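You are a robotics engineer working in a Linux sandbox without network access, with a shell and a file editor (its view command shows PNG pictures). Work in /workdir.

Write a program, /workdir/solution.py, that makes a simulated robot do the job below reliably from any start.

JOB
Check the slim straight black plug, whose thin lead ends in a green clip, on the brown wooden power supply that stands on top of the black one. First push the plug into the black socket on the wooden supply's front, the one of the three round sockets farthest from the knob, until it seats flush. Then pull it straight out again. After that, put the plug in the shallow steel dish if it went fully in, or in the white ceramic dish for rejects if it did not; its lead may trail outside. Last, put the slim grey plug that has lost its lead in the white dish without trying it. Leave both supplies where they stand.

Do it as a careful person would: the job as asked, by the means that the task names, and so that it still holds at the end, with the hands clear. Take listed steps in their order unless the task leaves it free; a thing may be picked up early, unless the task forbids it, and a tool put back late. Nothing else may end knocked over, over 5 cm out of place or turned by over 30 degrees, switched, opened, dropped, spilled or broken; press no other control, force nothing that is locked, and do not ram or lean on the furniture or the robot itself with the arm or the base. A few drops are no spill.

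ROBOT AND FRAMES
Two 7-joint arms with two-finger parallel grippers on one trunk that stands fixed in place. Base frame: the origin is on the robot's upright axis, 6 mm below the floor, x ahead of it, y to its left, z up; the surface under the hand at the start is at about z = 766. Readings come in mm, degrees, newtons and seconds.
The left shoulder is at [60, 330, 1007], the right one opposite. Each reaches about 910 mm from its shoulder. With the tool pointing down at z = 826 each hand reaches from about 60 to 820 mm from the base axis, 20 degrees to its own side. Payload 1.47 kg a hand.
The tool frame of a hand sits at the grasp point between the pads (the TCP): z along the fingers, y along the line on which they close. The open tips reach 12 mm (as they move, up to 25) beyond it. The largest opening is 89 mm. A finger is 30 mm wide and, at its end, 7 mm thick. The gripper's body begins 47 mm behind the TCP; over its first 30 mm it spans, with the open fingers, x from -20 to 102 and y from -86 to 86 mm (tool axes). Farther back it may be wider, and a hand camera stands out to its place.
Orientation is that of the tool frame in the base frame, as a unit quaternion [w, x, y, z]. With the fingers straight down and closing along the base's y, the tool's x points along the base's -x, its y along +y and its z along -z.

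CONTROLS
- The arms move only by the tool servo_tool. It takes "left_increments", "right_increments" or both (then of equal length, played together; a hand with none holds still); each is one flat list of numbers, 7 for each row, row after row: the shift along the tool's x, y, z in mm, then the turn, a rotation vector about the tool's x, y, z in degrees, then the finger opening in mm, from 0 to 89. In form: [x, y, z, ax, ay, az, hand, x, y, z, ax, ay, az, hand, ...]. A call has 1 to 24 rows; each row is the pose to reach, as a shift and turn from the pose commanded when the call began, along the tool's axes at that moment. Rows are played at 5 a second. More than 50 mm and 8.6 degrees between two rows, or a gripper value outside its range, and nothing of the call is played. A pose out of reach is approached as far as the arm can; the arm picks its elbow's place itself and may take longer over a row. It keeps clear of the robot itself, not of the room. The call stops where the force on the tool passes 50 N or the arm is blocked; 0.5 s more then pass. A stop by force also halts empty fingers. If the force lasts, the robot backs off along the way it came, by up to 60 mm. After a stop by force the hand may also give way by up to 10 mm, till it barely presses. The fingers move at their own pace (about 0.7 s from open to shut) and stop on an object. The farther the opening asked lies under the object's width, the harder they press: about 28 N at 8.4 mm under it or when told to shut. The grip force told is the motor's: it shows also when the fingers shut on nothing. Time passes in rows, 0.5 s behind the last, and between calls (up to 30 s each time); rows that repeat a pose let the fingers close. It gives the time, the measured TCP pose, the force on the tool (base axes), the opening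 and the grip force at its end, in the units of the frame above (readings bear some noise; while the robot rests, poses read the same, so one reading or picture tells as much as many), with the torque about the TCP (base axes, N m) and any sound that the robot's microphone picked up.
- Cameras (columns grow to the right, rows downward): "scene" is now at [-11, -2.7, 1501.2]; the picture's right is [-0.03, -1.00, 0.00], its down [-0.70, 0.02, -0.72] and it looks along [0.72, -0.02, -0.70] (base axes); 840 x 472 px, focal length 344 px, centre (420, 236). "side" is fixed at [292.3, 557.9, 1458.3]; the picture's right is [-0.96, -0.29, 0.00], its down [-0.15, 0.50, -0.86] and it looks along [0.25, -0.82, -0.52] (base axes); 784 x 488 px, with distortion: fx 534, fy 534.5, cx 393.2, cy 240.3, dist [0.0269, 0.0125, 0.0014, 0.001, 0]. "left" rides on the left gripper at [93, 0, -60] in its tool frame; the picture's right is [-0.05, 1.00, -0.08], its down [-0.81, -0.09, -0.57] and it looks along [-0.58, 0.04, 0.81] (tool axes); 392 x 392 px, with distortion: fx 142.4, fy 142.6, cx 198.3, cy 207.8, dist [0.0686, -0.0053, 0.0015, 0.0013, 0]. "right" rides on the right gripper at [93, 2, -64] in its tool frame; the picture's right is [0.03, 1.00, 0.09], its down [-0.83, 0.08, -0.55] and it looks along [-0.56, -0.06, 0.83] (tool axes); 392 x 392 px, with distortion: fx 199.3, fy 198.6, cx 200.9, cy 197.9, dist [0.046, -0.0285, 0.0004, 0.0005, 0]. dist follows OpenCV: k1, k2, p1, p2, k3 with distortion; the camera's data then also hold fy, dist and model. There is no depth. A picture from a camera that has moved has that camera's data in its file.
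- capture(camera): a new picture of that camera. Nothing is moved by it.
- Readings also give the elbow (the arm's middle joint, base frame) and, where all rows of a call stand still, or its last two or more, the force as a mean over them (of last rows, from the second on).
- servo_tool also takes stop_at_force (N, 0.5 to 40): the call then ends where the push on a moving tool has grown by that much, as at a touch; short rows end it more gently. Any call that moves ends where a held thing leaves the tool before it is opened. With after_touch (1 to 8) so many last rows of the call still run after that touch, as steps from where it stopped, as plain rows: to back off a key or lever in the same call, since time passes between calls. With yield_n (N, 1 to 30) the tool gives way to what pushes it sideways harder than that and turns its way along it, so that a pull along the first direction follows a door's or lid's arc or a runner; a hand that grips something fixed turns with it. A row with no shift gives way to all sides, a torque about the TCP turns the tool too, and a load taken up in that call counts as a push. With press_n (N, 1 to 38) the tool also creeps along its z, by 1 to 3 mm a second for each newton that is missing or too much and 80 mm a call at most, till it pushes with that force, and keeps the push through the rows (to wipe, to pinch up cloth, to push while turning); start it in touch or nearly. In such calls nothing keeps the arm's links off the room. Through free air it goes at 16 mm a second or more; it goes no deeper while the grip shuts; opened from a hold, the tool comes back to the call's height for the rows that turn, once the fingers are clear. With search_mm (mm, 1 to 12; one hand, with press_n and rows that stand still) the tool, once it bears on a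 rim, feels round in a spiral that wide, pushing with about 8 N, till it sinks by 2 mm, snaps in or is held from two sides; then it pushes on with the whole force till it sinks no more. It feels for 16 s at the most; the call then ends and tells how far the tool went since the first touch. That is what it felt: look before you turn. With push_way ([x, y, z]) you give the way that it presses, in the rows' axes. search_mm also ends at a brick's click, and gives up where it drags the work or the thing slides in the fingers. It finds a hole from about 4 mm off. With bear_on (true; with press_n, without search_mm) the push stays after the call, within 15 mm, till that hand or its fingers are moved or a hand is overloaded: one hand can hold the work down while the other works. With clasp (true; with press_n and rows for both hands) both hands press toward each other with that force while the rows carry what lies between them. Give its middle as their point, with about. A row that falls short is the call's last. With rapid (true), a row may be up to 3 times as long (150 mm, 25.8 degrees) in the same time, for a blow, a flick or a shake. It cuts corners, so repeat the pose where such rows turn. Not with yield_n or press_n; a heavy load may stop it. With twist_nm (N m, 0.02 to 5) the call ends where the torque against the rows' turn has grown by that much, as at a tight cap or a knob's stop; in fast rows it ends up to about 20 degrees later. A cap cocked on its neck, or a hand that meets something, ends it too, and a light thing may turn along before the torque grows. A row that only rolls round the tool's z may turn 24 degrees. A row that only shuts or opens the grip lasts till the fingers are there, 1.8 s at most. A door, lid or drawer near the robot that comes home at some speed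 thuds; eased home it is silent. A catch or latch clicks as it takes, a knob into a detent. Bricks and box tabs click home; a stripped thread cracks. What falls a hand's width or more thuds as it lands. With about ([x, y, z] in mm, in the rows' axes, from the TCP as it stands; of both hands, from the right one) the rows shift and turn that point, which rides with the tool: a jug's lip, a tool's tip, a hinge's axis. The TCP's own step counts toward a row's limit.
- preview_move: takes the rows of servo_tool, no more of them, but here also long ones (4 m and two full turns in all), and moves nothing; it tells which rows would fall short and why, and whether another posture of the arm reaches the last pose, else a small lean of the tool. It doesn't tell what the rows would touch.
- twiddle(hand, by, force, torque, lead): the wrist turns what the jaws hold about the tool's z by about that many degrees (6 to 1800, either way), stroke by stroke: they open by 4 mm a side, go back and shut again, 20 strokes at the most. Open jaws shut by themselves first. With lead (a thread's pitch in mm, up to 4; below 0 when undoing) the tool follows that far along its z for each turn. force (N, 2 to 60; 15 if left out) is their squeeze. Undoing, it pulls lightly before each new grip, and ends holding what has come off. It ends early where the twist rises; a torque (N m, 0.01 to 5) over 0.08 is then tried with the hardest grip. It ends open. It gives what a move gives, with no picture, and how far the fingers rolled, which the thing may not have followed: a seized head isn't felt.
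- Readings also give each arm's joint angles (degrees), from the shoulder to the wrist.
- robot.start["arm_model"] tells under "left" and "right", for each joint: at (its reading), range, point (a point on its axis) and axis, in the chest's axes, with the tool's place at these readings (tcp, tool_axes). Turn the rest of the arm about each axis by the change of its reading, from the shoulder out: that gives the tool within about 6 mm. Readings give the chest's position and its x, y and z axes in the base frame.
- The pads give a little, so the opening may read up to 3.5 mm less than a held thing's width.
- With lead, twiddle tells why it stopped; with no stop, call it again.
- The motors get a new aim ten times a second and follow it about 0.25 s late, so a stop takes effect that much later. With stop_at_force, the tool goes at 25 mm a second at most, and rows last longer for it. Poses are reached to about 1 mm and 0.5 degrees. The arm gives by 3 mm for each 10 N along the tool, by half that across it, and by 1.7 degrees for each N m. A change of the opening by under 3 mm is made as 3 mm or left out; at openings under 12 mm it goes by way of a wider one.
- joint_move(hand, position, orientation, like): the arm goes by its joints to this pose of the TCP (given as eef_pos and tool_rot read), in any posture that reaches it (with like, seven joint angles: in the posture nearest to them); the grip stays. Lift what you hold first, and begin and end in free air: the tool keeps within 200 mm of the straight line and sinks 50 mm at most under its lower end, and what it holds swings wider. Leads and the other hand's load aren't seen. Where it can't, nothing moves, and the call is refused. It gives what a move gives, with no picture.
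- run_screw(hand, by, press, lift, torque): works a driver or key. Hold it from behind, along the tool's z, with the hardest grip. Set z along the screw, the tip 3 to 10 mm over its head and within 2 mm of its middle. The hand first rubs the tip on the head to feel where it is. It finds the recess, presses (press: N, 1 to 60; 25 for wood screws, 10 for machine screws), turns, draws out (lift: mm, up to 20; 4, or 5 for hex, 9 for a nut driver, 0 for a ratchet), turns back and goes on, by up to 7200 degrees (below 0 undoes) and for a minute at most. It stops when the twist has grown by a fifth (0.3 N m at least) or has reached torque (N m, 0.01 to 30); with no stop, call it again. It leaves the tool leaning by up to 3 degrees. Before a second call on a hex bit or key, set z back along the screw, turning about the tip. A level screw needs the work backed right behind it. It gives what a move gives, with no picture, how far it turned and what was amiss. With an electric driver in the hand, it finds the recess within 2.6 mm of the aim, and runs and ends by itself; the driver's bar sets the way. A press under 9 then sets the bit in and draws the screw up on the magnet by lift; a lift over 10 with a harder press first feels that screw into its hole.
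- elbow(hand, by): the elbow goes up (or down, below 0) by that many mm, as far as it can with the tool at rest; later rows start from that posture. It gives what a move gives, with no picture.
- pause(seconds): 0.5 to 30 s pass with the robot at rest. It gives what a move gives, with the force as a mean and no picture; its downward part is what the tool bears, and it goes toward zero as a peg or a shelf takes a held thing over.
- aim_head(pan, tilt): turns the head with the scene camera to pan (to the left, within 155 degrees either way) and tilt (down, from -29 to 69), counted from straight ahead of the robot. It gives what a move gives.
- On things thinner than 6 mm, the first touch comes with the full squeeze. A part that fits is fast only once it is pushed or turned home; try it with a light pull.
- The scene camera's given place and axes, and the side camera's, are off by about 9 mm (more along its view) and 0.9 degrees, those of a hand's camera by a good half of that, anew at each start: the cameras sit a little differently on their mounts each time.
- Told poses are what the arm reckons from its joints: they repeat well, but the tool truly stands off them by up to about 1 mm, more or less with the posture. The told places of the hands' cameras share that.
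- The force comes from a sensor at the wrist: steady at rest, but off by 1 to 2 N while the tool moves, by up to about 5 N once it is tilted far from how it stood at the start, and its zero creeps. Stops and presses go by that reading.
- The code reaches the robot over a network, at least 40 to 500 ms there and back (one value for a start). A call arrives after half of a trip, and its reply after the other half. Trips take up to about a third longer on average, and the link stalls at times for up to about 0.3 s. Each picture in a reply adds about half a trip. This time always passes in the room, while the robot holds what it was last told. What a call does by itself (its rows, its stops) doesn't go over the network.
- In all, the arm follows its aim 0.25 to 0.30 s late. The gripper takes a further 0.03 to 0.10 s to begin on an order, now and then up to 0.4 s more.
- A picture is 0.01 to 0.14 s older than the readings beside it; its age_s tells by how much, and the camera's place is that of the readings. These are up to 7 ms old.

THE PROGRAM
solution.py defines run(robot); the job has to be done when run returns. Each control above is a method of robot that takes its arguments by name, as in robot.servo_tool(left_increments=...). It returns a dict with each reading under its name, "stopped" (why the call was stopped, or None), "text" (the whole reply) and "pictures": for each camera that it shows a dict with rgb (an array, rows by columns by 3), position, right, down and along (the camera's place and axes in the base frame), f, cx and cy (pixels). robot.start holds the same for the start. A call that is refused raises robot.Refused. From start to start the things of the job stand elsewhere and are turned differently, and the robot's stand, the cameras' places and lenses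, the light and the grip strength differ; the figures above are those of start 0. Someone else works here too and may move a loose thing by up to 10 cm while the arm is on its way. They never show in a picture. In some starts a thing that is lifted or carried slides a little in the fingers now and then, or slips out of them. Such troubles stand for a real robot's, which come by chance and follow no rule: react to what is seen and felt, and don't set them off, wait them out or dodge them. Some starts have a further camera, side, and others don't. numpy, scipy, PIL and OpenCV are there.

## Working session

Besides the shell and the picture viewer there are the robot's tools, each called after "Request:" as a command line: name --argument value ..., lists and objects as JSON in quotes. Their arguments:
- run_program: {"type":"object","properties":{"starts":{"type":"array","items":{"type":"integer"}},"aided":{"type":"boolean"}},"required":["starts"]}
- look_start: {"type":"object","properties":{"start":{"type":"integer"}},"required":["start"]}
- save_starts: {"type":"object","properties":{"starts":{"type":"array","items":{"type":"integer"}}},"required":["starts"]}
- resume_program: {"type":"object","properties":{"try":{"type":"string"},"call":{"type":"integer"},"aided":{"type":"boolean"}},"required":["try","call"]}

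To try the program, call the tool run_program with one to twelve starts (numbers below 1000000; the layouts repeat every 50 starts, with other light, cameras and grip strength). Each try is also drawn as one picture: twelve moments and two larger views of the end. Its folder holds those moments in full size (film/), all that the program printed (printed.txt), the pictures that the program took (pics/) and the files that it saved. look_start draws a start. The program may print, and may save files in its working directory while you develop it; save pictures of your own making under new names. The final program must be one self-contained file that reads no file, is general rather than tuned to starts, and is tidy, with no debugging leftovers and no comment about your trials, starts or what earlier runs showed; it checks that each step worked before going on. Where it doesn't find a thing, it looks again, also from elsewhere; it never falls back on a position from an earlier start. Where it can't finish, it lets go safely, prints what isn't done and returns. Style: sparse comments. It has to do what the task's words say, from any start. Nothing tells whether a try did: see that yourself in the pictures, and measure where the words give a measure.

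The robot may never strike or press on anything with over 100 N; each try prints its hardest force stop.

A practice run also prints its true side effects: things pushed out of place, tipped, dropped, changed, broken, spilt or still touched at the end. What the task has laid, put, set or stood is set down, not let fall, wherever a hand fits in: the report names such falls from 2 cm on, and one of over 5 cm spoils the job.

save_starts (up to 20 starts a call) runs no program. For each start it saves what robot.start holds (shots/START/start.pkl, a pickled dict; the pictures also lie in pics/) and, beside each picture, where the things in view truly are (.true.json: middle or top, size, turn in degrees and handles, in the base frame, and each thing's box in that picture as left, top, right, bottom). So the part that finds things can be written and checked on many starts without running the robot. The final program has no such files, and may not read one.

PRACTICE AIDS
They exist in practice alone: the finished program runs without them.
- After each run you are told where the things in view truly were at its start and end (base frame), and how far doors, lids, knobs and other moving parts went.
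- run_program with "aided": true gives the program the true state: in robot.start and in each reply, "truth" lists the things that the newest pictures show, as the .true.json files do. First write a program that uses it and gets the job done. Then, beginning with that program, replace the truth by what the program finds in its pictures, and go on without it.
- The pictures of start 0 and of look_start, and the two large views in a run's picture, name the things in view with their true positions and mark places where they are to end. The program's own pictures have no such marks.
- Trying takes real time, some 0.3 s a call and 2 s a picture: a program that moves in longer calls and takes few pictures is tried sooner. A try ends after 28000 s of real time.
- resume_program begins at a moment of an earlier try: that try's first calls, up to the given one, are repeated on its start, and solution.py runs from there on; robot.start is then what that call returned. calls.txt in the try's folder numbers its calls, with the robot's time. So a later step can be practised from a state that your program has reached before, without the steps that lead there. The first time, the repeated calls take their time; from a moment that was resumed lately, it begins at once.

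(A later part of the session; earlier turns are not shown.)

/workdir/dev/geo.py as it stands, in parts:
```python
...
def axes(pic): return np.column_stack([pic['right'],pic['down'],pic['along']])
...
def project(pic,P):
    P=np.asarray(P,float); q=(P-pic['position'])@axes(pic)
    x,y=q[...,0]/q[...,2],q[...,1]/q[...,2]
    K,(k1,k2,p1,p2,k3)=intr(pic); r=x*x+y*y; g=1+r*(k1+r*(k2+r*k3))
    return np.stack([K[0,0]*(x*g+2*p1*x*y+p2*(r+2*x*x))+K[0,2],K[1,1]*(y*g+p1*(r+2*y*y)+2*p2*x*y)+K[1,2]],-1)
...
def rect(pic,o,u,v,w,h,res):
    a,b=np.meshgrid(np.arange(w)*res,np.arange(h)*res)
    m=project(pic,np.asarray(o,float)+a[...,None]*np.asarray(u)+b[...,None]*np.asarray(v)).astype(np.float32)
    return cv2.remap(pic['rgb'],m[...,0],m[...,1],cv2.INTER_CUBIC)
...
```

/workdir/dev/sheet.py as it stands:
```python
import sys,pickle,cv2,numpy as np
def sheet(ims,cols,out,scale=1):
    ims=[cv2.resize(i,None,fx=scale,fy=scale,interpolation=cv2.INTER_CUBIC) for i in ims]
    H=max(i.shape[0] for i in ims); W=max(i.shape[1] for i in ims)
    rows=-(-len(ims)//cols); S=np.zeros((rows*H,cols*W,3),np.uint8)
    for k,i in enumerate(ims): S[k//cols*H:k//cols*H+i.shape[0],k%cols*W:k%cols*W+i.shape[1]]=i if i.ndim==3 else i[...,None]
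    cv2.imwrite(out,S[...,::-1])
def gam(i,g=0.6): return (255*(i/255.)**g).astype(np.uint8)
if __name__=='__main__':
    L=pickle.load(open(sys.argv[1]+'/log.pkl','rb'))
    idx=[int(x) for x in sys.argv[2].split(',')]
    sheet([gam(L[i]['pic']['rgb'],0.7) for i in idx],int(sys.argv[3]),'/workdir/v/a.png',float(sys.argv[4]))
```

Request:
run_program --starts '[0,1,2,3,4,5,6,7,8,9,10,11]' --aided true

```text
start 0: the program ran to its end; ended at 47 s after 33 calls; force stops 0; side effects: none; picture: runs/010_start0/film.png
truly, at the start (base frame, mm): straight black plug middle [520.0, -89.0, 771.0], turned -2.0 degrees; wooden power supply middle [849.0, -143.0, 940.0], turned -92.0 degrees; steel parts dish middle [457.0, -226.0, 776.0], turned 175.0 degrees; straight grey plug middle [447.0, -8.0, 771.0], turned -85.0 degrees; white solvent dish middle [559.0, 32.0, 784.0], turned 177.0 degrees; thin green-clip lead middle [446.0, -241.0, 775.0]
truly, at the end (base frame, mm): straight black plug middle [520.0, -89.0, 771.0], turned -2.0 degrees; wooden power supply middle [849.0, -143.0, 940.0], turned -92.0 degrees; steel parts dish middle [457.0, -226.0, 776.0], turned 175.0 degrees; straight grey plug middle [447.0, -8.0, 771.0], turned -85.0 degrees; white solvent dish middle [559.0, 32.0, 784.0], turned 177.0 degrees; thin green-clip lead middle [446.0, -241.0, 775.0]; green test clip middle [341.0, -369.0, 771.0], turned -92.0 degrees; iron temperature wheel middle [670.0, -190.0, 785.0], turned to 25.0 degrees (shut -125.0, open 125.0); large screwdriver middle [749.0, -453.0, 778.0], turned -16.0 degrees; black meter lead middle [717.0, -257.0, 770.0]; transistor heat sink middle [326.0, -538.0, 770.0], turned -62.0 degrees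; flux tub middle [656.0, -93.0, 783.0], turned -104.0 degrees; soldering iron middle [731.0, -194.0, 779.0], turned -1.0 degrees; soldering iron cord middle [659.0, -501.0, 773.0]; tweezer leaf middle [746.0, -259.0, 775.0], turned to 3.2 degrees (shut 0.0, open 3.0); curved tweezers middle [751.0, -257.0, 772.0], turned 44.0 degrees
truly, parts that move: wooden supply knob turns from -135 (shut) to 135 (open) degrees: -135 at the start, -135 to -135 on the way, -135 at the end; wooden supply switch turns from -12 (shut) to 12 (open) degrees: -12 at the start, -12 to -12 on the way, -12 at the end; iron temperature wheel turns from -125 (shut) to 125 (open) degrees: 25 at the start, 25 to 25 on the way, 25 at the end; voltage knob turns from -135 (shut) to 135 (open) degrees: -135 at the start, -135 to -135 on the way, -135 at the end; dc supply switch turns from -12 (shut) to 12 (open) degrees: -12 at the start, -12 to -12 on the way, -12 at the end; tweezer leaf turns from 0 (shut) to 3 (open) degrees: 3.2 at the start, 3.2 to 3.2 on the way, 3.2 at the end

start 1: the program ran to its end; ended at 40 s after 33 calls; force stops 0; side effects: none; picture: runs/010_start1/film.png
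truly, at the start (base frame, mm): straight black plug middle [497.0, -40.0, 771.0], turned 2.0 degrees; wooden power supply middle [832.0, -73.0, 940.0], turned -91.0 degrees; steel parts dish middle [413.0, -182.0, 776.0], turned 144.0 degrees; straight grey plug middle [446.0, 43.0, 770.0], turned -82.0 degrees; white solvent dish middle [289.0, 146.0, 784.0], turned -94.0 degrees
truly, at the end (base frame, mm): straight black plug middle [497.0, -40.0, 771.0], turned 2.0 degrees; wooden power supply middle [832.0, -73.0, 940.0], turned -91.0 degrees; steel parts dish middle [413.0, -182.0, 776.0], turned 144.0 degrees; straight grey plug middle [446.0, 43.0, 770.0], turned -82.0 degrees; white solvent dish middle [289.0, 146.0, 784.0], turned -94.0 degrees; thin green-clip lead middle [437.0, -203.0, 772.0]; green test clip middle [338.0, -331.0, 771.0], turned -88.0 degrees; transistor heat sink middle [332.0, -482.0, 769.0], turned -34.0 degrees; iron temperature wheel middle [654.0, -131.0, 785.0], turned to 25.0 degrees (shut -125.0, open 125.0); large screwdriver middle [750.0, -389.0, 777.0], turned -13.0 degrees; flux tub middle [570.0, -8.0, 783.0], turned -135.0 degrees; black meter lead middle [706.0, -194.0, 770.0]; soldering iron cord middle [663.0, -442.0, 773.0]; soldering iron middle [714.0, -131.0, 778.0], turned 3.0 degrees; tweezer leaf middle [735.0, -195.0, 775.0], turned to 3.2 degrees (shut 0.0, open 3.0); curved tweezers middle [739.0, -192.0, 772.0], turned 48.0 degrees
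truly, parts that move: wooden supply knob turns from -135 (shut) to 135 (open) degrees: -135 at the start, -135 to -135 on the way, -135 at the end; wooden supply switch turns from -12 (shut) to 12 (open) degrees: -12 at the start, -12 to -12 on the way, -12 at the end; voltage knob turns from -135 (shut) to 135 (open) degrees: -135 at the start, -135 to -135 on the way, -135 at the end; iron temperature wheel turns from -125 (shut) to 125 (open) degrees: 25 at the start, 25 to 25 on the way, 25 at the end; dc supply switch turns from -12 (shut) to 12 (open) degrees: -12 at the start, -12 to -12 on the way, -12 at the end; tweezer leaf turns from 0 (shut) to 3 (open) degrees: 3.2 at the start, 3.2 to 3.2 on the way, 3.2 at the end

start 2: the program ran to its end; ended at 46 s after 33 calls; force stops 0; side effects: none; picture: runs/010_start2/film.png
truly, at the start (base frame, mm): straight black plug middle [537.0, -47.0, 762.0], turned 3.0 degrees; wooden power supply middle [870.0, -74.0, 931.0], turned -87.0 degrees; steel parts dish middle [362.0, -39.0, 767.0], turned -66.0 degrees; straight grey plug middle [462.0, 45.0, 761.0], turned -73.0 degrees; white solvent dish middle [403.0, 129.0, 774.0], turned -11.0 degrees
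truly, at the end (base frame, mm): straight black plug middle [537.0, -47.0, 762.0], turned 3.0 degrees; wooden power supply middle [870.0, -74.0, 931.0], turned -87.0 degrees; steel parts dish middle [362.0, -39.0, 767.0], turned -66.0 degrees; straight grey plug middle [462.0, 45.0, 761.0], turned -73.0 degrees; white solvent dish middle [403.0, 129.0, 774.0], turned -11.0 degrees; thin green-clip lead middle [464.0, -197.0, 758.0]; green test clip middle [383.0, -341.0, 762.0], turned -87.0 degrees; flux tub middle [672.0, -66.0, 773.0], turned -115.0 degrees; soldering iron middle [756.0, -134.0, 769.0], turned 4.0 degrees; black meter lead middle [748.0, -198.0, 760.0]; red supply lead middle [735.0, 24.0, 762.0]; test pin lead middle [628.0, 189.0, 759.0]; black supply lead middle [731.0, 48.0, 761.0]; wooden supply knob middle [779.0, -121.0, 918.0], turned to -135.0 degrees (shut -135.0, open 135.0); angled red plug middle [777.0, -71.0, 770.0], turned -87.0 degrees; voltage knob middle [780.0, -103.0, 808.0], turned to -135.0 degrees (shut -135.0, open 135.0)
truly, parts that move: wooden supply knob turns from -135 (shut) to 135 (open) degrees: -135 at the start, -135 to -135 on the way, -135 at the end; wooden supply switch turns from -12 (shut) to 12 (open) degrees: -12 at the start, -12 to -12 on the way, -12 at the end; voltage knob turns from -135 (shut) to 135 (open) degrees: -135 at the start, -135 to -135 on the way, -135 at the end; iron temperature wheel turns from -125 (shut) to 125 (open) degrees: 25 at the start, 25 to 25 on the way, 25 at the end; dc supply switch turns from -12 (shut) to 12 (open) degrees: -12 at the start, -12 to -12 on the way, -12 at the end

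start 3: the program ran to its end; ended at 38 s after 33 calls; force stops 0; side effects: none; picture: runs/010_start3/film.png
truly, at the start (base frame, mm): straight black plug middle [483.0, -79.0, 774.0], turned -4.0 degrees; wooden power supply middle [813.0, -147.0, 943.0], turned -96.0 degrees; steel parts dish middle [416.0, -127.0, 779.0], turned -97.0 degrees; straight grey plug middle [425.0, 19.0, 774.0], turned -89.0 degrees; white solvent dish middle [283.0, 115.0, 787.0], turned 154.0 degrees
truly, at the end (base frame, mm): straight black plug middle [483.0, -79.0, 774.0], turned -4.0 degrees; wooden power supply middle [813.0, -147.0, 943.0], turned -96.0 degrees; steel parts dish middle [416.0, -127.0, 779.0], turned -97.0 degrees; straight grey plug middle [425.0, 19.0, 774.0], turned -89.0 degrees; white solvent dish middle [283.0, 115.0, 787.0], turned 154.0 degrees; thin green-clip lead middle [396.0, -222.0, 771.0]; green test clip middle [295.0, -353.0, 775.0], turned -94.0 degrees; flux tub middle [634.0, -64.0, 786.0], turned -84.0 degrees; soldering iron middle [690.0, -192.0, 782.0], turned -3.0 degrees; black meter lead middle [675.0, -255.0, 773.0]; wooden supply knob middle [716.0, -179.0, 930.0], turned to -135.0 degrees (shut -135.0, open 135.0); voltage knob middle [717.0, -164.0, 821.0], turned to -135.0 degrees (shut -135.0, open 135.0); wooden supply switch middle [718.0, -177.0, 959.0], turned to -12.0 degrees (shut -12.0, open 12.0); tweezer leaf middle [704.0, -258.0, 779.0], turned to 3.2 degrees (shut 0.0, open 3.0); curved tweezers middle [709.0, -256.0, 775.0], turned 42.0 degrees; angled red plug middle [718.0, -132.0, 783.0], turned -94.0 degrees
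truly, parts that move: wooden supply knob turns from -135 (shut) to 135 (open) degrees: -135 at the start, -135 to -135 on the way, -135 at the end; wooden supply switch turns from -12 (shut) to 12 (open) degrees: -12 at the start, -12 to -12 on the way, -12 at the end; voltage knob turns from -135 (shut) to 135 (open) degrees: -135 at the start, -135 to -135 on the way, -135 at the end; iron temperature wheel turns from -125 (shut) to 125 (open) degrees: 25 at the start, 25 to 25 on the way, 25 at the end; dc supply switch turns from -12 (shut) to 12 (open) degrees: -12 at the start, -12 to -12 on the way, -12 at the end; tweezer leaf turns from 0 (shut) to 3 (open) degrees: 3.2 at the start, 3.2 to 3.2 on the way, 3.2 at the end

start 4: the program ran to its end; ended at 44 s after 33 calls; force stops 0; side effects: none; picture: runs/010_start4/film.png
truly, at the start (base frame, mm): straight black plug middle [467.0, -64.0, 755.0], turned -5.0 degrees; wooden power supply middle [793.0, -138.0, 924.0], turned -95.0 degrees; steel parts dish middle [359.0, -205.0, 760.0], turned 111.0 degrees; straight grey plug middle [421.0, 33.0, 755.0], turned -102.0 degrees; white solvent dish middle [342.0, 102.0, 768.0], turned 7.0 degrees; wooden supply switch middle [699.0, -170.0, 939.0], turned to -12.0 degrees (shut -12.0, open 12.0); thin green-clip lead middle [392.0, -223.0, 757.0]; wooden supply knob middle [696.0, -172.0, 911.0], turned to -135.0 degrees (shut -135.0, open 135.0)
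truly, at the end (base frame, mm): straight black plug middle [467.0, -64.0, 755.0], turned -5.0 degrees; wooden power supply middle [793.0, -138.0, 924.0], turned -95.0 degrees; steel parts dish middle [359.0, -205.0, 760.0], turned 111.0 degrees; straight grey plug middle [421.0, 33.0, 755.0], turned -102.0 degrees; white solvent dish middle [342.0, 102.0, 768.0], turned 7.0 degrees; thin green-clip lead middle [392.0, -223.0, 757.0]; green test clip middle [273.0, -334.0, 756.0], turned -95.0 degrees; transistor heat sink middle [281.0, -467.0, 754.0], turned -87.0 degrees; large screwdriver middle [675.0, -442.0, 762.0], turned -20.0 degrees; iron temperature wheel middle [612.0, -175.0, 769.0], turned to 25.0 degrees (shut -125.0, open 125.0); black meter lead middle [655.0, -244.0, 754.0]; soldering iron cord middle [582.0, -484.0, 757.0]; soldering iron middle [672.0, -182.0, 763.0], turned -4.0 degrees; tweezer leaf middle [684.0, -248.0, 759.0], turned to 3.2 degrees (shut 0.0, open 3.0); curved tweezers middle [689.0, -246.0, 756.0], turned 41.0 degrees; wire nippers middle [677.0, -391.0, 757.0], turned 0.0 degrees
truly, parts that move: wooden supply switch turns from -12 (shut) to 12 (open) degrees: -12 at the start, -12 to -12 on the way, -12 at the end; wooden supply knob turns from -135 (shut) to 135 (open) degrees: -135 at the start, -135 to -135 on the way, -135 at the end; iron temperature wheel turns from -125 (shut) to 125 (open) degrees: 25 at the start, 25 to 25 on the way, 25 at the end; voltage knob turns from -135 (shut) to 135 (open) degrees: -135 at the start, -135 to -135 on the way, -135 at the end; dc supply switch turns from -12 (shut) to 12 (open) degrees: -12 at the start, -12 to -12 on the way, -12 at the end; tweezer leaf turns from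 0 (shut) to 3 (open) degrees: 3.2 at the start, 3.2 to 3.2 on the way, 3.2 at the end

start 5: the program ran to its end; ended at 49 s after 33 calls; force stops 0; side effects: none; picture: runs/010_start5/film.png
truly, at the start (base frame, mm): straight black plug middle [470.0, -16.0, 773.0], turned 0.0 degrees; wooden power supply middle [801.0, -64.0, 943.0], turned -91.0 degrees; steel parts dish middle [348.0, -89.0, 779.0], turned 79.0 degrees; straight grey plug middle [421.0, 66.0, 773.0], turned -106.0 degrees; white solvent dish middle [266.0, 44.0, 786.0], turned -16.0 degrees
truly, at the end (base frame, mm): straight black plug middle [470.0, -16.0, 773.0], turned 0.0 degrees; wooden power supply middle [801.0, -64.0, 943.0], turned -91.0 degrees; steel parts dish middle [348.0, -89.0, 779.0], turned 79.0 degrees; straight grey plug middle [421.0, 66.0, 773.0], turned -106.0 degrees; white solvent dish middle [266.0, 44.0, 786.0], turned -16.0 degrees; thin green-clip lead middle [387.0, -161.0, 770.0]; green test clip middle [298.0, -300.0, 774.0], turned -90.0 degrees; flux tub middle [593.0, -45.0, 785.0], turned -131.0 degrees; iron temperature wheel middle [623.0, -115.0, 787.0], turned to 25.0 degrees (shut -125.0, open 125.0); transistor heat sink middle [326.0, -446.0, 772.0], turned -77.0 degrees; black meter lead middle [671.0, -180.0, 772.0]; soldering iron middle [683.0, -117.0, 781.0], turned 0.0 degrees; large screwdriver middle [707.0, -376.0, 780.0], turned -15.0 degrees; wooden supply knob middle [707.0, -105.0, 929.0], turned to -135.0 degrees (shut -135.0, open 135.0); tweezer leaf middle [700.0, -182.0, 778.0], turned to 3.2 degrees (shut 0.0, open 3.0); wooden supply switch middle [709.0, -103.0, 958.0], turned to -12.0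 degrees (shut -12.0, open 12.0)
truly, parts that move: wooden supply knob turns from -135 (shut) to 135 (open) degrees: -135 at the start, -135 to -135 on the way, -135 at the end; wooden supply switch turns from -12 (shut) to 12 (open) degrees: -12 at the start, -12 to -12 on the way, -12 at the end; iron temperature wheel turns from -125 (shut) to 125 (open) degrees: 25 at the start, 25 to 25 on the way, 25 at the end; voltage knob turns from -135 (shut) to 135 (open) degrees: -135 at the start, -135 to -135 on the way, -135 at the end; dc supply switch turns from -12 (shut) to 12 (open) degrees: -12 at the start, -12 to -12 on the way, -12 at the end; tweezer leaf turns from 0 (shut) to 3 (open) degrees: 3.2 at the start, 3.2 to 3.2 on the way, 3.2 at the end

start 6: the program ran to its end; ended at 37 s after 33 calls; force stops 0; side effects: none; picture: runs/010_start6/film.png
truly, at the start (base frame, mm): straight black plug middle [518.0, -4.0, 774.0], turned 4.0 degrees; wooden power supply middle [855.0, -29.0, 943.0], turned -89.0 degrees; steel parts dish middle [351.0, -183.0, 779.0], turned -115.0 degrees; straight grey plug middle [460.0, 91.0, 773.0], turned -88.0 degrees; white solvent dish middle [353.0, 91.0, 786.0], turned 88.0 degrees
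truly, at the end (base frame, mm): straight black plug middle [518.0, -4.0, 774.0], turned 4.0 degrees; wooden power supply middle [855.0, -29.0, 943.0], turned -89.0 degrees; steel parts dish middle [351.0, -183.0, 779.0], turned -115.0 degrees; straight grey plug middle [460.0, 91.0, 773.0], turned -88.0 degrees; white solvent dish middle [353.0, 91.0, 786.0], turned 88.0 degrees; green test clip middle [367.0, -299.0, 774.0], turned -86.0 degrees; thin green-clip lead middle [462.0, -168.0, 770.0]; transistor heat sink middle [451.0, -478.0, 772.0], turned -114.0 degrees; small transformer middle [406.0, -544.0, 776.0], turned -56.0 degrees; large screwdriver middle [780.0, -347.0, 780.0], turned -11.0 degrees; soldering iron cord middle [694.0, -402.0, 776.0]; black meter lead middle [731.0, -153.0, 772.0]; flux tub middle [625.0, 32.0, 786.0], turned -118.0 degrees; soldering iron middle [738.0, -89.0, 781.0], turned 4.0 degrees; wire nippers middle [775.0, -295.0, 776.0], turned 9.0 degrees; tweezer leaf middle [760.0, -153.0, 778.0], turned to 3.2 degrees (shut 0.0, open 3.0)
truly, parts that move: wooden supply knob turns from -135 (shut) to 135 (open) degrees: -135 at the start, -135 to -135 on the way, -135 at the end; wooden supply switch turns from -12 (shut) to 12 (open) degrees: -12 at the start, -12 to -12 on the way, -12 at the end; voltage knob turns from -135 (shut) to 135 (open) degrees: -135 at the start, -135 to -135 on the way, -135 at the end; iron temperature wheel turns from -125 (shut) to 125 (open) degrees: 25 at the start, 25 to 25 on the way, 25 at the end; dc supply switch turns from -12 (shut) to 12 (open) degrees: -12 at the start, -12 to -12 on the way, -12 at the end; tweezer leaf turns from 0 (shut) to 3 (open) degrees: 3.2 at the start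, 3.2 to 3.2 on the way, 3.2 at the end

start 7: the program ran to its end; ended at 44 s after 33 calls; force stops 0; side effects: none; picture: runs/010_start7/film.png
truly, at the start (base frame, mm): straight black plug middle [561.0, -79.0, 761.0], turned -4.0 degrees; wooden power supply middle [891.0, -150.0, 930.0], turned -97.0 degrees; steel parts dish middle [373.0, -99.0, 766.0], turned -167.0 degrees; straight grey plug middle [511.0, 1.0, 760.0], turned -100.0 degrees; white solvent dish middle [396.0, 9.0, 773.0], turned -106.0 degrees
truly, at the end (base frame, mm): straight black plug middle [561.0, -79.0, 761.0], turned -4.0 degrees; wooden power supply middle [891.0, -150.0, 930.0], turned -97.0 degrees; steel parts dish middle [373.0, -99.0, 766.0], turned -167.0 degrees; straight grey plug middle [511.0, 1.0, 760.0], turned -100.0 degrees; white solvent dish middle [396.0, 9.0, 773.0], turned -106.0 degrees; thin green-clip lead middle [469.0, -219.0, 757.0]; green test clip middle [371.0, -352.0, 761.0], turned -94.0 degrees; flux tub middle [692.0, -32.0, 772.0], turned -137.0 degrees; transistor heat sink middle [383.0, -514.0, 759.0], turned -57.0 degrees; soldering iron middle [767.0, -193.0, 768.0], turned -4.0 degrees; black meter lead middle [751.0, -256.0, 759.0]; large screwdriver middle [774.0, -454.0, 767.0], turned -19.0 degrees; wooden supply knob middle [793.0, -180.0, 917.0], turned to -135.0 degrees (shut -135.0, open 135.0); small transformer middle [420.0, -572.0, 762.0], turned -63.0 degrees; voltage knob middle [794.0, -165.0, 807.0], turned to -135.0 degrees (shut -135.0, open 135.0); wooden supply switch middle [795.0, -178.0, 945.0], turned to -12.0 degrees (shut -12.0, open 12.0)
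truly, parts that move: wooden supply knob turns from -135 (shut) to 135 (open) degrees: -135 at the start, -135 to -135 on the way, -135 at the end; wooden supply switch turns from -12 (shut) to 12 (open) degrees: -12 at the start, -12 to -12 on the way, -12 at the end; voltage knob turns from -135 (shut) to 135 (open) degrees: -135 at the start, -135 to -135 on the way, -135 at the end; iron temperature wheel turns from -125 (shut) to 125 (open) degrees: 25 at the start, 25 to 25 on the way, 25 at the end; dc supply switch turns from -12 (shut) to 12 (open) degrees: -12 at the start, -12 to -12 on the way, -12 at the end

start 8: the program ran to its end; ended at 45 s after 33 calls; force stops 0; side effects: none; picture: runs/010_start8/film.png
truly, at the start (base frame, mm): straight black plug middle [528.0, -53.0, 760.0], turned 6.0 degrees; wooden power supply middle [862.0, -64.0, 929.0], turned -84.0 degrees; steel parts dish middle [342.0, -263.0, 765.0], turned -165.0 degrees; straight grey plug middle [455.0, 14.0, 760.0], turned -73.0 degrees; white solvent dish middle [318.0, 7.0, 773.0], turned 22.0 degrees
truly, at the end (base frame, mm): straight black plug middle [528.0, -53.0, 760.0], turned 6.0 degrees; wooden power supply middle [862.0, -64.0, 929.0], turned -84.0 degrees; steel parts dish middle [342.0, -263.0, 765.0], turned -165.0 degrees; straight grey plug middle [455.0, 14.0, 760.0], turned -73.0 degrees; white solvent dish middle [318.0, 7.0, 773.0], turned 22.0 degrees; green test clip middle [388.0, -354.0, 761.0], turned -84.0 degrees; thin green-clip lead middle [474.0, -205.0, 757.0]; transistor heat sink middle [486.0, -539.0, 759.0], turned -61.0 degrees; small transformer middle [532.0, -587.0, 762.0], turned -108.0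 degrees; large screwdriver middle [803.0, -385.0, 767.0], turned -9.0 degrees; soldering iron cord middle [720.0, -444.0, 762.0]; power circuit board middle [463.0, -719.0, 764.0], turned -53.0 degrees; black meter lead middle [746.0, -194.0, 759.0]
truly, parts that move: wooden supply knob turns from -135 (shut) to 135 (open) degrees: -135 at the start, -135 to -135 on the way, -135 at the end; wooden supply switch turns from -12 (shut) to 12 (open) degrees: -12 at the start, -12 to -12 on the way, -12 at the end; voltage knob turns from -135 (shut) to 135 (open) degrees: -135 at the start, -135 to -135 on the way, -135 at the end; iron temperature wheel turns from -125 (shut) to 125 (open) degrees: 25 at the start, 25 to 25 on the way, 25 at the end; dc supply switch turns from -12 (shut) to 12 (open) degrees: -12 at the start, -12 to -12 on the way, -12 at the end

start 9: the program ran to its end; ended at 44 s after 33 calls; force stops 0; side effects: none; picture: runs/010_start9/film.png
truly, at the start (base frame, mm): straight black plug middle [474.0, -41.0, 772.0], turned -2.0 degrees; wooden power supply middle [803.0, -98.0, 941.0], turned -92.0 degrees; steel parts dish middle [327.0, -139.0, 777.0], turned -128.0 degrees; straight grey plug middle [426.0, 52.0, 771.0], turned -105.0 degrees; white solvent dish middle [328.0, 60.0, 785.0], turned -66.0 degrees
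truly, at the end (base frame, mm): straight black plug middle [474.0, -41.0, 772.0], turned -2.0 degrees; wooden power supply middle [803.0, -98.0, 941.0], turned -92.0 degrees; steel parts dish middle [327.0, -139.0, 777.0], turned -128.0 degrees; straight grey plug middle [426.0, 52.0, 771.0], turned -105.0 degrees; white solvent dish middle [328.0, 60.0, 785.0], turned -66.0 degrees; thin green-clip lead middle [387.0, -184.0, 768.0]; green test clip middle [294.0, -320.0, 772.0], turned -92.0 degrees; flux tub middle [544.0, -14.0, 784.0], turned -63.0 degrees; transistor heat sink middle [386.0, -497.0, 770.0], turned -86.0 degrees; iron temperature wheel middle [624.0, -144.0, 786.0], turned to 25.0 degrees (shut -125.0, open 125.0); large screwdriver middle [701.0, -408.0, 778.0], turned -17.0 degrees; black meter lead middle [671.0, -211.0, 771.0]; soldering iron middle [684.0, -148.0, 779.0], turned -2.0 degrees; tweezer leaf middle [700.0, -213.0, 776.0], turned to 3.2 degrees (shut 0.0, open 3.0); wooden supply knob middle [708.0, -137.0, 928.0], turned to -135.0 degrees (shut -135.0, open 135.0); soldering iron cord middle [610.0, -455.0, 774.0]
truly, parts that move: wooden supply knob turns from -135 (shut) to 135 (open) degrees: -135 at the start, -135 to -135 on the way, -135 at the end; wooden supply switch turns from -12 (shut) to 12 (open) degrees: -12 at the start, -12 to -12 on the way, -12 at the end; iron temperature wheel turns from -125 (shut) to 125 (open) degrees: 25 at the start, 25 to 25 on the way, 25 at the end; voltage knob turns from -135 (shut) to 135 (open) degrees: -135 at the start, -135 to -135 on the way, -135 at the end; dc supply switch turns from -12 (shut) to 12 (open) degrees: -12 at the start, -12 to -12 on the way, -12 at the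 end; tweezer leaf turns from 0 (shut) to 3 (open) degrees: 3.2 at the start, 3.2 to 3.2 on the way, 3.2 at the end

start 10: the program ran to its end; ended at 39 s after 33 calls; force stops 0; side effects: none; picture: runs/010_start10/film.png
truly, at the start (base frame, mm): straight black plug middle [508.0, -49.0, 762.0], turned -3.0 degrees; wooden power supply middle [839.0, -115.0, 932.0], turned -96.0 degrees; steel parts dish middle [396.0, -234.0, 768.0], turned 164.0 degrees; straight grey plug middle [438.0, 38.0, 762.0], turned -91.0 degrees; white solvent dish middle [298.0, 135.0, 775.0], turned -98.0 degrees
truly, at the end (base frame, mm): straight black plug middle [508.0, -49.0, 762.0], turned -3.0 degrees; wooden power supply middle [839.0, -115.0, 932.0], turned -96.0 degrees; steel parts dish middle [396.0, -234.0, 768.0], turned 164.0 degrees; straight grey plug middle [438.0, 38.0, 762.0], turned -91.0 degrees; white solvent dish middle [298.0, 135.0, 775.0], turned -98.0 degrees; green test clip middle [322.0, -324.0, 763.0], turned -93.0 degrees; thin green-clip lead middle [395.0, -179.0, 759.0]; transistor heat sink middle [414.0, -481.0, 761.0], turned -107.0 degrees; large screwdriver middle [727.0, -421.0, 769.0], turned -18.0 degrees; soldering iron cord middle [635.0, -466.0, 765.0]; small transformer middle [318.0, -586.0, 764.0], turned -145.0 degrees; iron temperature wheel middle [656.0, -156.0, 776.0], turned to 25.0 degrees (shut -125.0, open 125.0); flux tub middle [611.0, -91.0, 774.0], turned -130.0 degrees; black meter lead middle [701.0, -223.0, 761.0]; wire nippers middle [728.0, -370.0, 765.0], turned 2.0 degrees; soldering iron middle [716.0, -161.0, 770.0], turned -3.0 degrees
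truly, parts that move: wooden supply knob turns from -135 (shut) to 135 (open) degrees: -135 at the start, -135 to -135 on the way, -135 at the end; wooden supply switch turns from -12 (shut) to 12 (open) degrees: -12 at the start, -12 to -12 on the way, -12 at the end; voltage knob turns from -135 (shut) to 135 (open) degrees: -135 at the start, -135 to -135 on the way, -135 at the end; iron temperature wheel turns from -125 (shut) to 125 (open) degrees: 25 at the start, 25 to 25 on the way, 25 at the end; dc supply switch turns from -12 (shut) to 12 (open) degrees: -12 at the start, -12 to -12 on the way, -12 at the end; tweezer leaf turns from 0 (shut) to 3 (open) degrees: 3.2 at the start, 3.2 to 3.2 on the way, 3.2 at the end

start 11: the program ran to its end; ended at 53 s after 33 calls; force stops 0; side effects: none; picture: runs/010_start11/film.png
truly, at the start (base frame, mm): straight black plug middle [473.0, 13.0, 756.0], turned 5.0 degrees; wooden power supply middle [806.0, -3.0, 926.0], turned -85.0 degrees; steel parts dish middle [405.0, -173.0, 761.0], turned -34.0 degrees; straight grey plug middle [405.0, 107.0, 756.0], turned -89.0 degrees; white solvent dish middle [285.0, 188.0, 769.0], turned 113.0 degrees; wooden supply switch middle [719.0, -51.0, 941.0], turned to -12.0 degrees (shut -12.0, open 12.0); wooden supply knob middle [717.0, -53.0, 912.0], turned to -135.0 degrees (shut -135.0, open 135.0)
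truly, at the end (base frame, mm): straight black plug middle [473.0, 13.0, 756.0], turned 5.0 degrees; wooden power supply middle [806.0, -3.0, 926.0], turned -85.0 degrees; steel parts dish middle [405.0, -173.0, 761.0], turned -34.0 degrees; straight grey plug middle [405.0, 107.0, 756.0], turned -89.0 degrees; white solvent dish middle [285.0, 188.0, 769.0], turned 113.0 degrees; green test clip middle [328.0, -286.0, 757.0], turned -85.0 degrees; thin green-clip lead middle [379.0, -131.0, 753.0]; transistor heat sink middle [379.0, -381.0, 755.0], turned -131.0 degrees; flux tub middle [537.0, -22.0, 768.0], turned -99.0 degrees; large screwdriver middle [743.0, -323.0, 763.0], turned -10.0 degrees; small transformer middle [441.0, -498.0, 758.0], turned -71.0 degrees; soldering iron cord middle [658.0, -380.0, 758.0]; black meter lead middle [689.0, -131.0, 755.0]; wire nippers middle [736.0, -271.0, 758.0], turned 10.0 degrees; soldering iron middle [694.0, -67.0, 764.0], turned 5.0 degrees; tweezer leaf middle [718.0, -130.0, 761.0], turned to 3.2 degrees (shut 0.0, open 3.0)
truly, parts that move: wooden supply switch turns from -12 (shut) to 12 (open) degrees: -12 at the start, -12 to -12 on the way, -12 at the end; wooden supply knob turns from -135 (shut) to 135 (open) degrees: -135 at the start, -135 to -135 on the way, -135 at the end; voltage knob turns from -135 (shut) to 135 (open) degrees: -135 at the start, -135 to -135 on the way, -135 at the end; dc supply switch turns from -12 (shut) to 12 (open) degrees: -12 at the start, -12 to -12 on the way, -12 at the end; iron temperature wheel turns from -125 (shut) to 125 (open) degrees: 25 at the start, 25 to 25 on the way, 25 at the end; tweezer leaf turns from 0 (shut) to 3 (open) degrees: 3.2 at the start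, 3.2 to 3.2 on the way, 3.2 at the end
```

```bash
cd /workdir/dev; cat > data.py <<'E'
import pickle,glob,numpy as np,cv2
from sheet import sheet,gam
np.set_printoptions(precision=2,suppress=True,linewidth=170)
def load(run='010'):
    D={}
    for f in glob.glob(f'/workdir/runs/{run}_start*/log.pkl'):
        D[int(f.split('start')[1].split('/')[0])]={e['tag']:e for e in pickle.load(open(f,'rb'))}
    return dict(sorted(D.items()))
E
python3 -c "
from data import *; from geo import *
D=load()
sheet([D[s]['panel0']['pic']['rgb'] for s in D],4,'../v/a.png',1)
ims=[]
for s in D:
  for tag,n in (('survey0','straight black plug'),('black0','straight black plug'),('black1','straight black plug'),('grey0','straight grey plug')):
    e=D[s][tag]; t=e['T'][n]; y=np.radians(t['yaw']+90); a=np.array([np.cos(y),np.sin(y),0]); n=np.array([a[1],-a[0],0])
    ims.append(gam(rect(e['pic'],np.array(t['centre'])-a*35-n*16,a,n,175,80,.4),.6))
sheet(ims,8,'../v/b.png',1.1)
"
```

```text
(no output)
```

View /workdir/v/a.png

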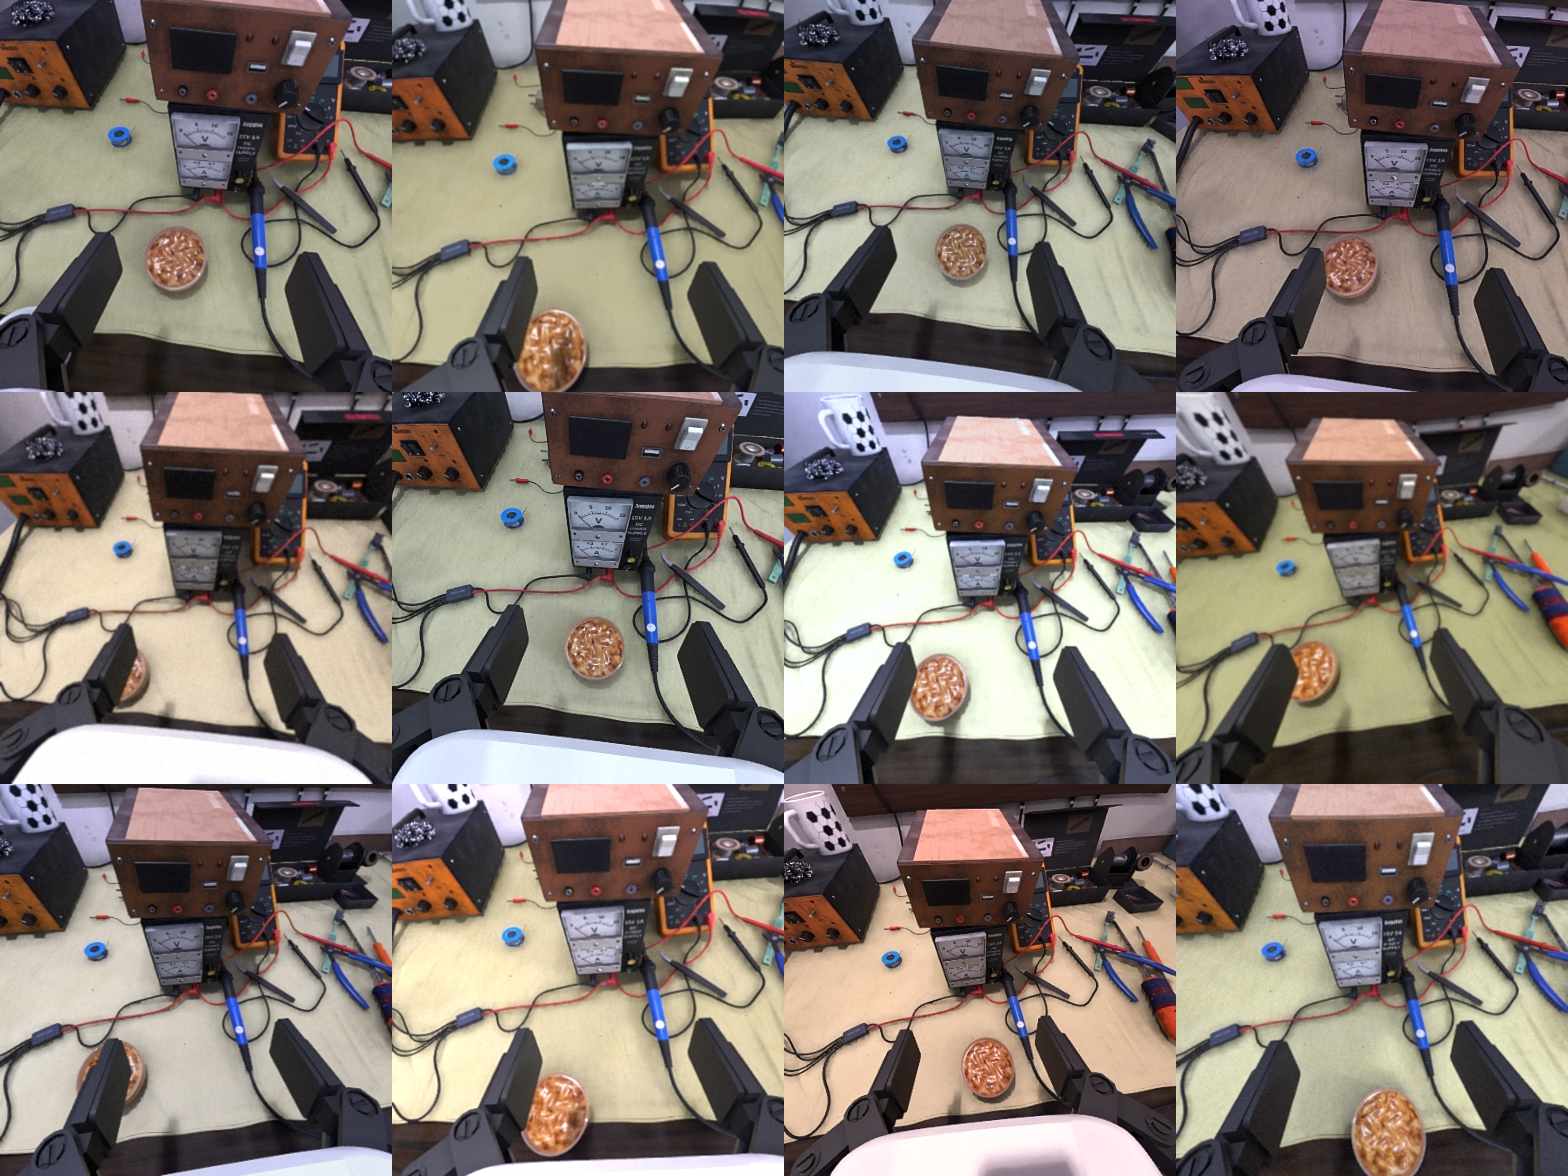

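View /workdir/v/b.png

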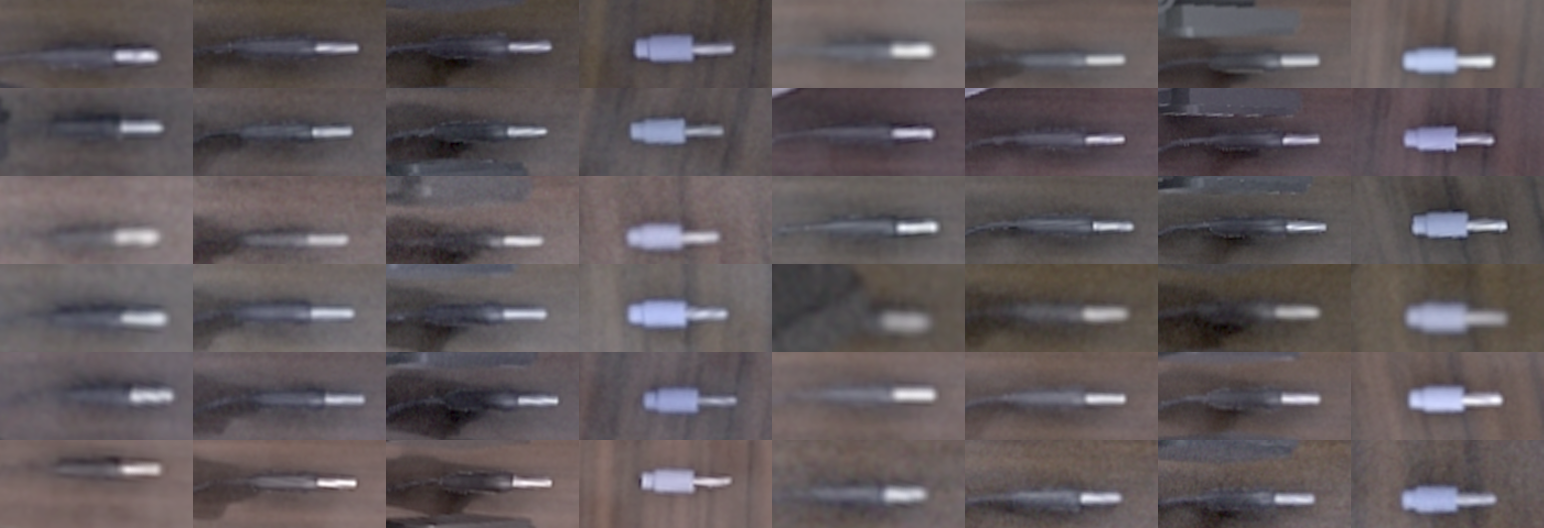

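```bash
cd /workdir/dev; python3 -c "
from data import *; from geo import *
D=load(); ims=[]
for s,tag in ((5,'panel0'),(10,'panel0'),(10,'panel1'),(2,'panel2')):
    e=D[s][tag]; p,R=e['R']; g=e['gap'][1]; zt=12+np.sqrt(55**2-(g/2-9)**2)-42.04
    for sg in (-1,1):
        box=np.array([[x,sg*(g/2+y),zt+z] for x in (15,-15) for y in (0,7) for z in (0,-15)])
        uv=project(e['pic'],p+box@R.T); c=np.round(uv[[0,2,4]].mean(0)).astype(int)
        im=cv2.resize(gam(e['pic']['rgb'][c[1]-25:c[1]+45,c[0]-35:c[0]+35],.6),None,fx=5,fy=5,interpolation=cv2.INTER_CUBIC)
        for q in (uv-c+[35.5,25.5])*5: cv2.circle(im,tuple(int(v) for v in q),2,(255,0,0),-1)
        ims.append(im)
sheet(ims,4,'../v/a.png',1)
"
```

```text
(no output)
```

View /workdir/v/a.png

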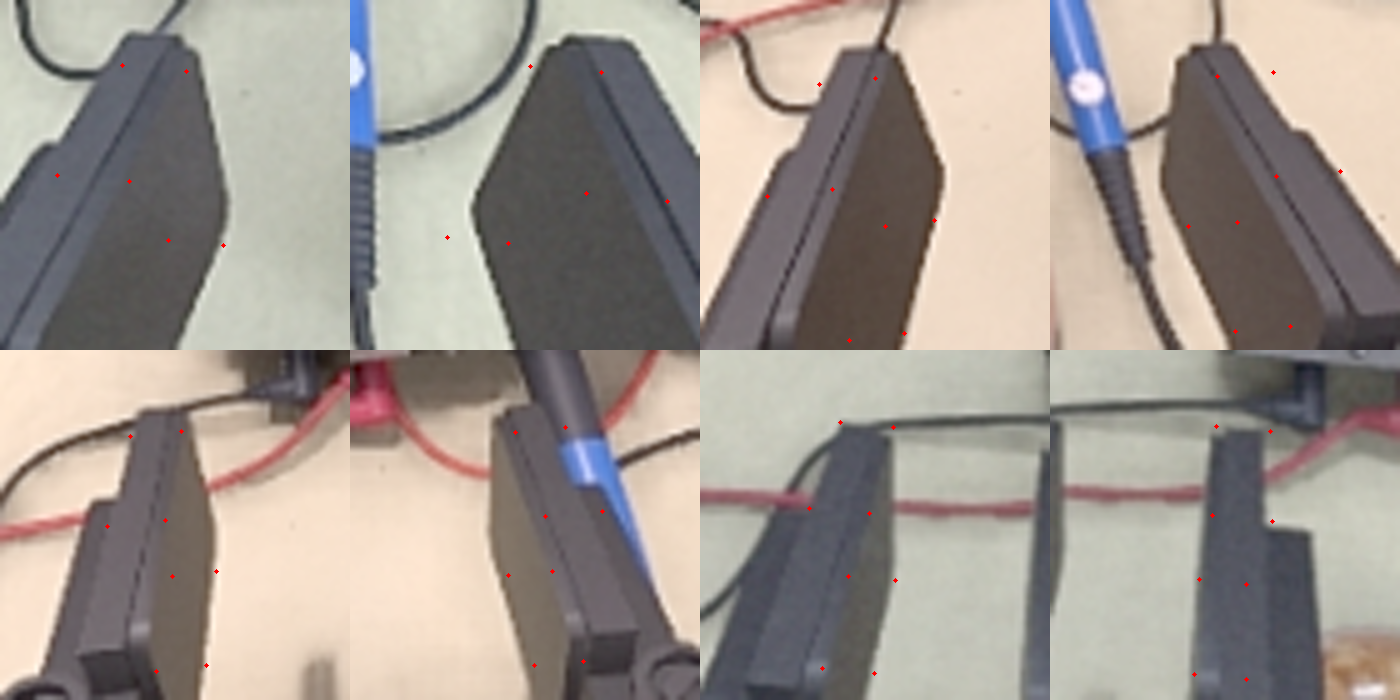

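```bash
cd /workdir/dev; cat > cal.py <<'E'
from data import *; from geo import *
from scipy.optimize import least_squares, minimize
from scipy.spatial.transform import Rotation as Rot
from scipy.ndimage import map_coordinates
import itertools
def corr(e,x):
    p,R=e['R']; pic=dict(e['pic']); A=axes(pic)
    A=Rot.from_rotvec(R@np.radians(x[3:6])).as_matrix()@A
    pic.update(position=pic['position']+R@x[:3],right=A[:,0],down=A[:,1],along=A[:,2])
    if len(x)>6: pic['f']*=1+x[6]/100; pic['fy']*=1+x[6]/100
    return pic
def ba(E):
    sift=cv2.SIFT_create(contrastThreshold=.02); F=[]
    for e in E:
        g=cv2.cvtColor(gam(e['pic']['rgb'],.7),cv2.COLOR_RGB2GRAY); m=np.zeros_like(g); m[:230]=1
        k,d=sift.detectAndCompute(g,m); F.append((np.array([q.pt for q in k])-.25,d))
    M=[]
    def res(x,M):
        P=[corr(e,x) for e in E]; out=[]
        for i,j,a,b in M:
            r,s=ray(P[i],a),ray(P[j],b); t=P[j]['position']-P[i]['position']
            n1,n2=np.cross(t,r),np.cross(t,s)
            out.append(180*(n1*s).sum(1)/np.sqrt((n1**2).sum(1)+(n2**2).sum(1)))
        return np.concatenate(out)
    for i,j in itertools.combinations(range(len(E)),2):
        if F[i][1] is None or F[j][1] is None or len(F[j][0])<3: continue
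        m=[a for a,b in cv2.BFMatcher().knnMatch(F[i][1],F[j][1],k=2) if a.distance<.7*b.distance]
        if len(m)<10: continue
        a,b=F[i][0][[q.queryIdx for q in m]],F[j][0][[q.trainIdx for q in m]]
        ok=(abs(res(np.zeros(6),[(i,j,a,b)]))<8)&(np.linalg.norm(a-b,axis=1)>2)
        if ok.sum()>8: M.append((i,j,a[ok],b[ok]))
    x=least_squares(res,np.zeros(6),args=(M,),loss='soft_l1',f_scale=.5).x
    x=least_squares(res,x,args=(M,),loss='cauchy',f_scale=.3).x
    return x,np.median(abs(res(x,M))),sum(len(m[2]) for m in M)
def edges(g):
    zt=np.sqrt(55**2-(g/2-9)**2)-30.04; P=[];N=[]
    for a,b,n,k in (((16,2.5,0),(16,6.5,0),(1,0,1),8),((16,7,-1),(16,7,-9),(0,1,0),8),((12,0,-1),(-12,0,-1),(0,-1,1),12),((-15,0,-4),(-15,0,-22),(-1,-1,0),10)):
        for sg in (-1,1):
            P.append((np.linspace(a,b,k)+[0,g/2,zt])*[1,sg,1]); N.append(np.tile(np.array(n)*[1,sg,1]/np.linalg.norm(n),(k,1)))
    return np.vstack(P),np.vstack(N)
def fing(E):
    V=[(e,np.log(e['pic']['rgb'].mean(2)+40.)) for e in E]
    V=[(e,e['pic']['rgb'].mean(2)) for e in E]
    def score(X,w):
        s=0
        for e,I in V:
            p,R=e['R']; P,N=edges(e['gap'][1]); v=[]
            for sg in (1,-1):
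                uv=project(e['pic'],p+((P+sg*w*N)[None]-X[:,None])@R.T); v.append(map_coordinates(I,[uv[...,1],uv[...,0]],order=1))
            s=s+np.tanh((v[0]-v[1])/(80 if w>1 else 150)).mean(1)
        return s/len(V)
    x=np.zeros(3)
    for step,n,w in ((1.5,10,1.6),(.5,4,.8),(.15,4,.6)):
        X=x+np.array(list(itertools.product(np.arange(-n,n+1)*step,repeat=3))); s=score(X,w); x=X[s.argmax()]
    return x,s.max()
if __name__=='__main__':
    D=load(); out={}
    for s in D:
        E=[e for e in D[s].values() if e['cam']=='right']
        x,r,n=ba(E); out[s]=x
        e=E[0]; c=e['R'][1].T@(e['pic']['position']-e['R'][0]); eq=x[:3]+np.cross(np.radians(x[3:]),np.array([0,0,20])-c)
        f=[fing([D[s][t] for t in ts])[0]-eq for ts in (['panel0'],['panel1'],['panel0','panel1','panel2'])]
        print(s,x,round(r,2),n,*f)
    pickle.dump(out,open('ba.pkl','wb'))
E
time python3 cal.py
```

```text
0 [-8.73 -1.63  5.51  0.04  0.22 -0.19] 0.19 586 [ 0.28 -0.27  1.13] [-0.27 -0.12 -0.17] [ 0.43 -0.27  0.98]
1 [ 5.09 -8.41 -8.33 -0.66 -0.27 -0.27] 0.19 685 [0.26 0.39 2.31] [-0.79  0.29  2.01] [0.41 0.24 2.66]
2 [ 2.14  0.42 -2.62 -0.09 -0.34  0.08] 0.22 765 [0.84 0.93 1.35] [1.49 0.23 0.  ] [0.99 0.43 1.15]
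3 [ 6.49 -4.15 -9.1  -0.07 -0.23 -0.31] 0.19 693 [-0.99  0.33  1.43] [-0.54 -0.12 -0.02] [-0.54  0.18  0.98]
4 [ 5.74 -6.84 -7.67 -0.28  0.02  0.36] 0.21 965 [-0.16  0.49  1.46] [-0.31  0.64  1.61] [-0.31  0.34  1.76]
5 [-3.82 -1.82 -3.2   0.17  0.11 -0.04] 0.18 457 [0.01 0.8  1.81] [0.81 0.65 1.16] [0.31 0.5  1.66]
6 [-3.52 -1.66  4.63 -0.54 -0.45  0.44] 0.27 1337 [0.84 0.48 1.19] [-0.31 -0.17  1.14] [ 0.69 -0.02  2.24]
7 [-4.43 -2.15  2.97  0.39 -0.3  -0.28] 0.22 1172 [0.03 0.61 2.26] [0.23 0.11 2.36] [0.38 0.41 2.21]
8 [-1.96 -2.64 -4.66 -0.39 -0.51 -0.34] 0.17 864 [ 1.14 -0.61  0.52] [ 0.79 -0.16  1.57] [ 0.99 -0.31  1.02]
9 [ 1.18 -1.01 -6.   -0.23 -0.18  0.26] 0.17 778 [1.72 0.11 1.29] [2.72 0.61 0.94] [1.92 0.46 1.29]
10 [ 1.98 -1.48 -9.69 -0.61  0.21 -0.51] 0.21 1004 [1.39 0.77 0.18] [ 2.19  0.92 -0.12] [1.59 0.77 0.33]
11 [ 0.87 -5.95 -2.4  -0.27  0.05 -0.38] 0.23 571 [ 1.11 -0.61  1.95] [ 0.76 -0.46  0.3 ] [ 1.26 -0.61  1.95]
real	0m18.967s
user	0m19.830s
sys	0m1.353s
```

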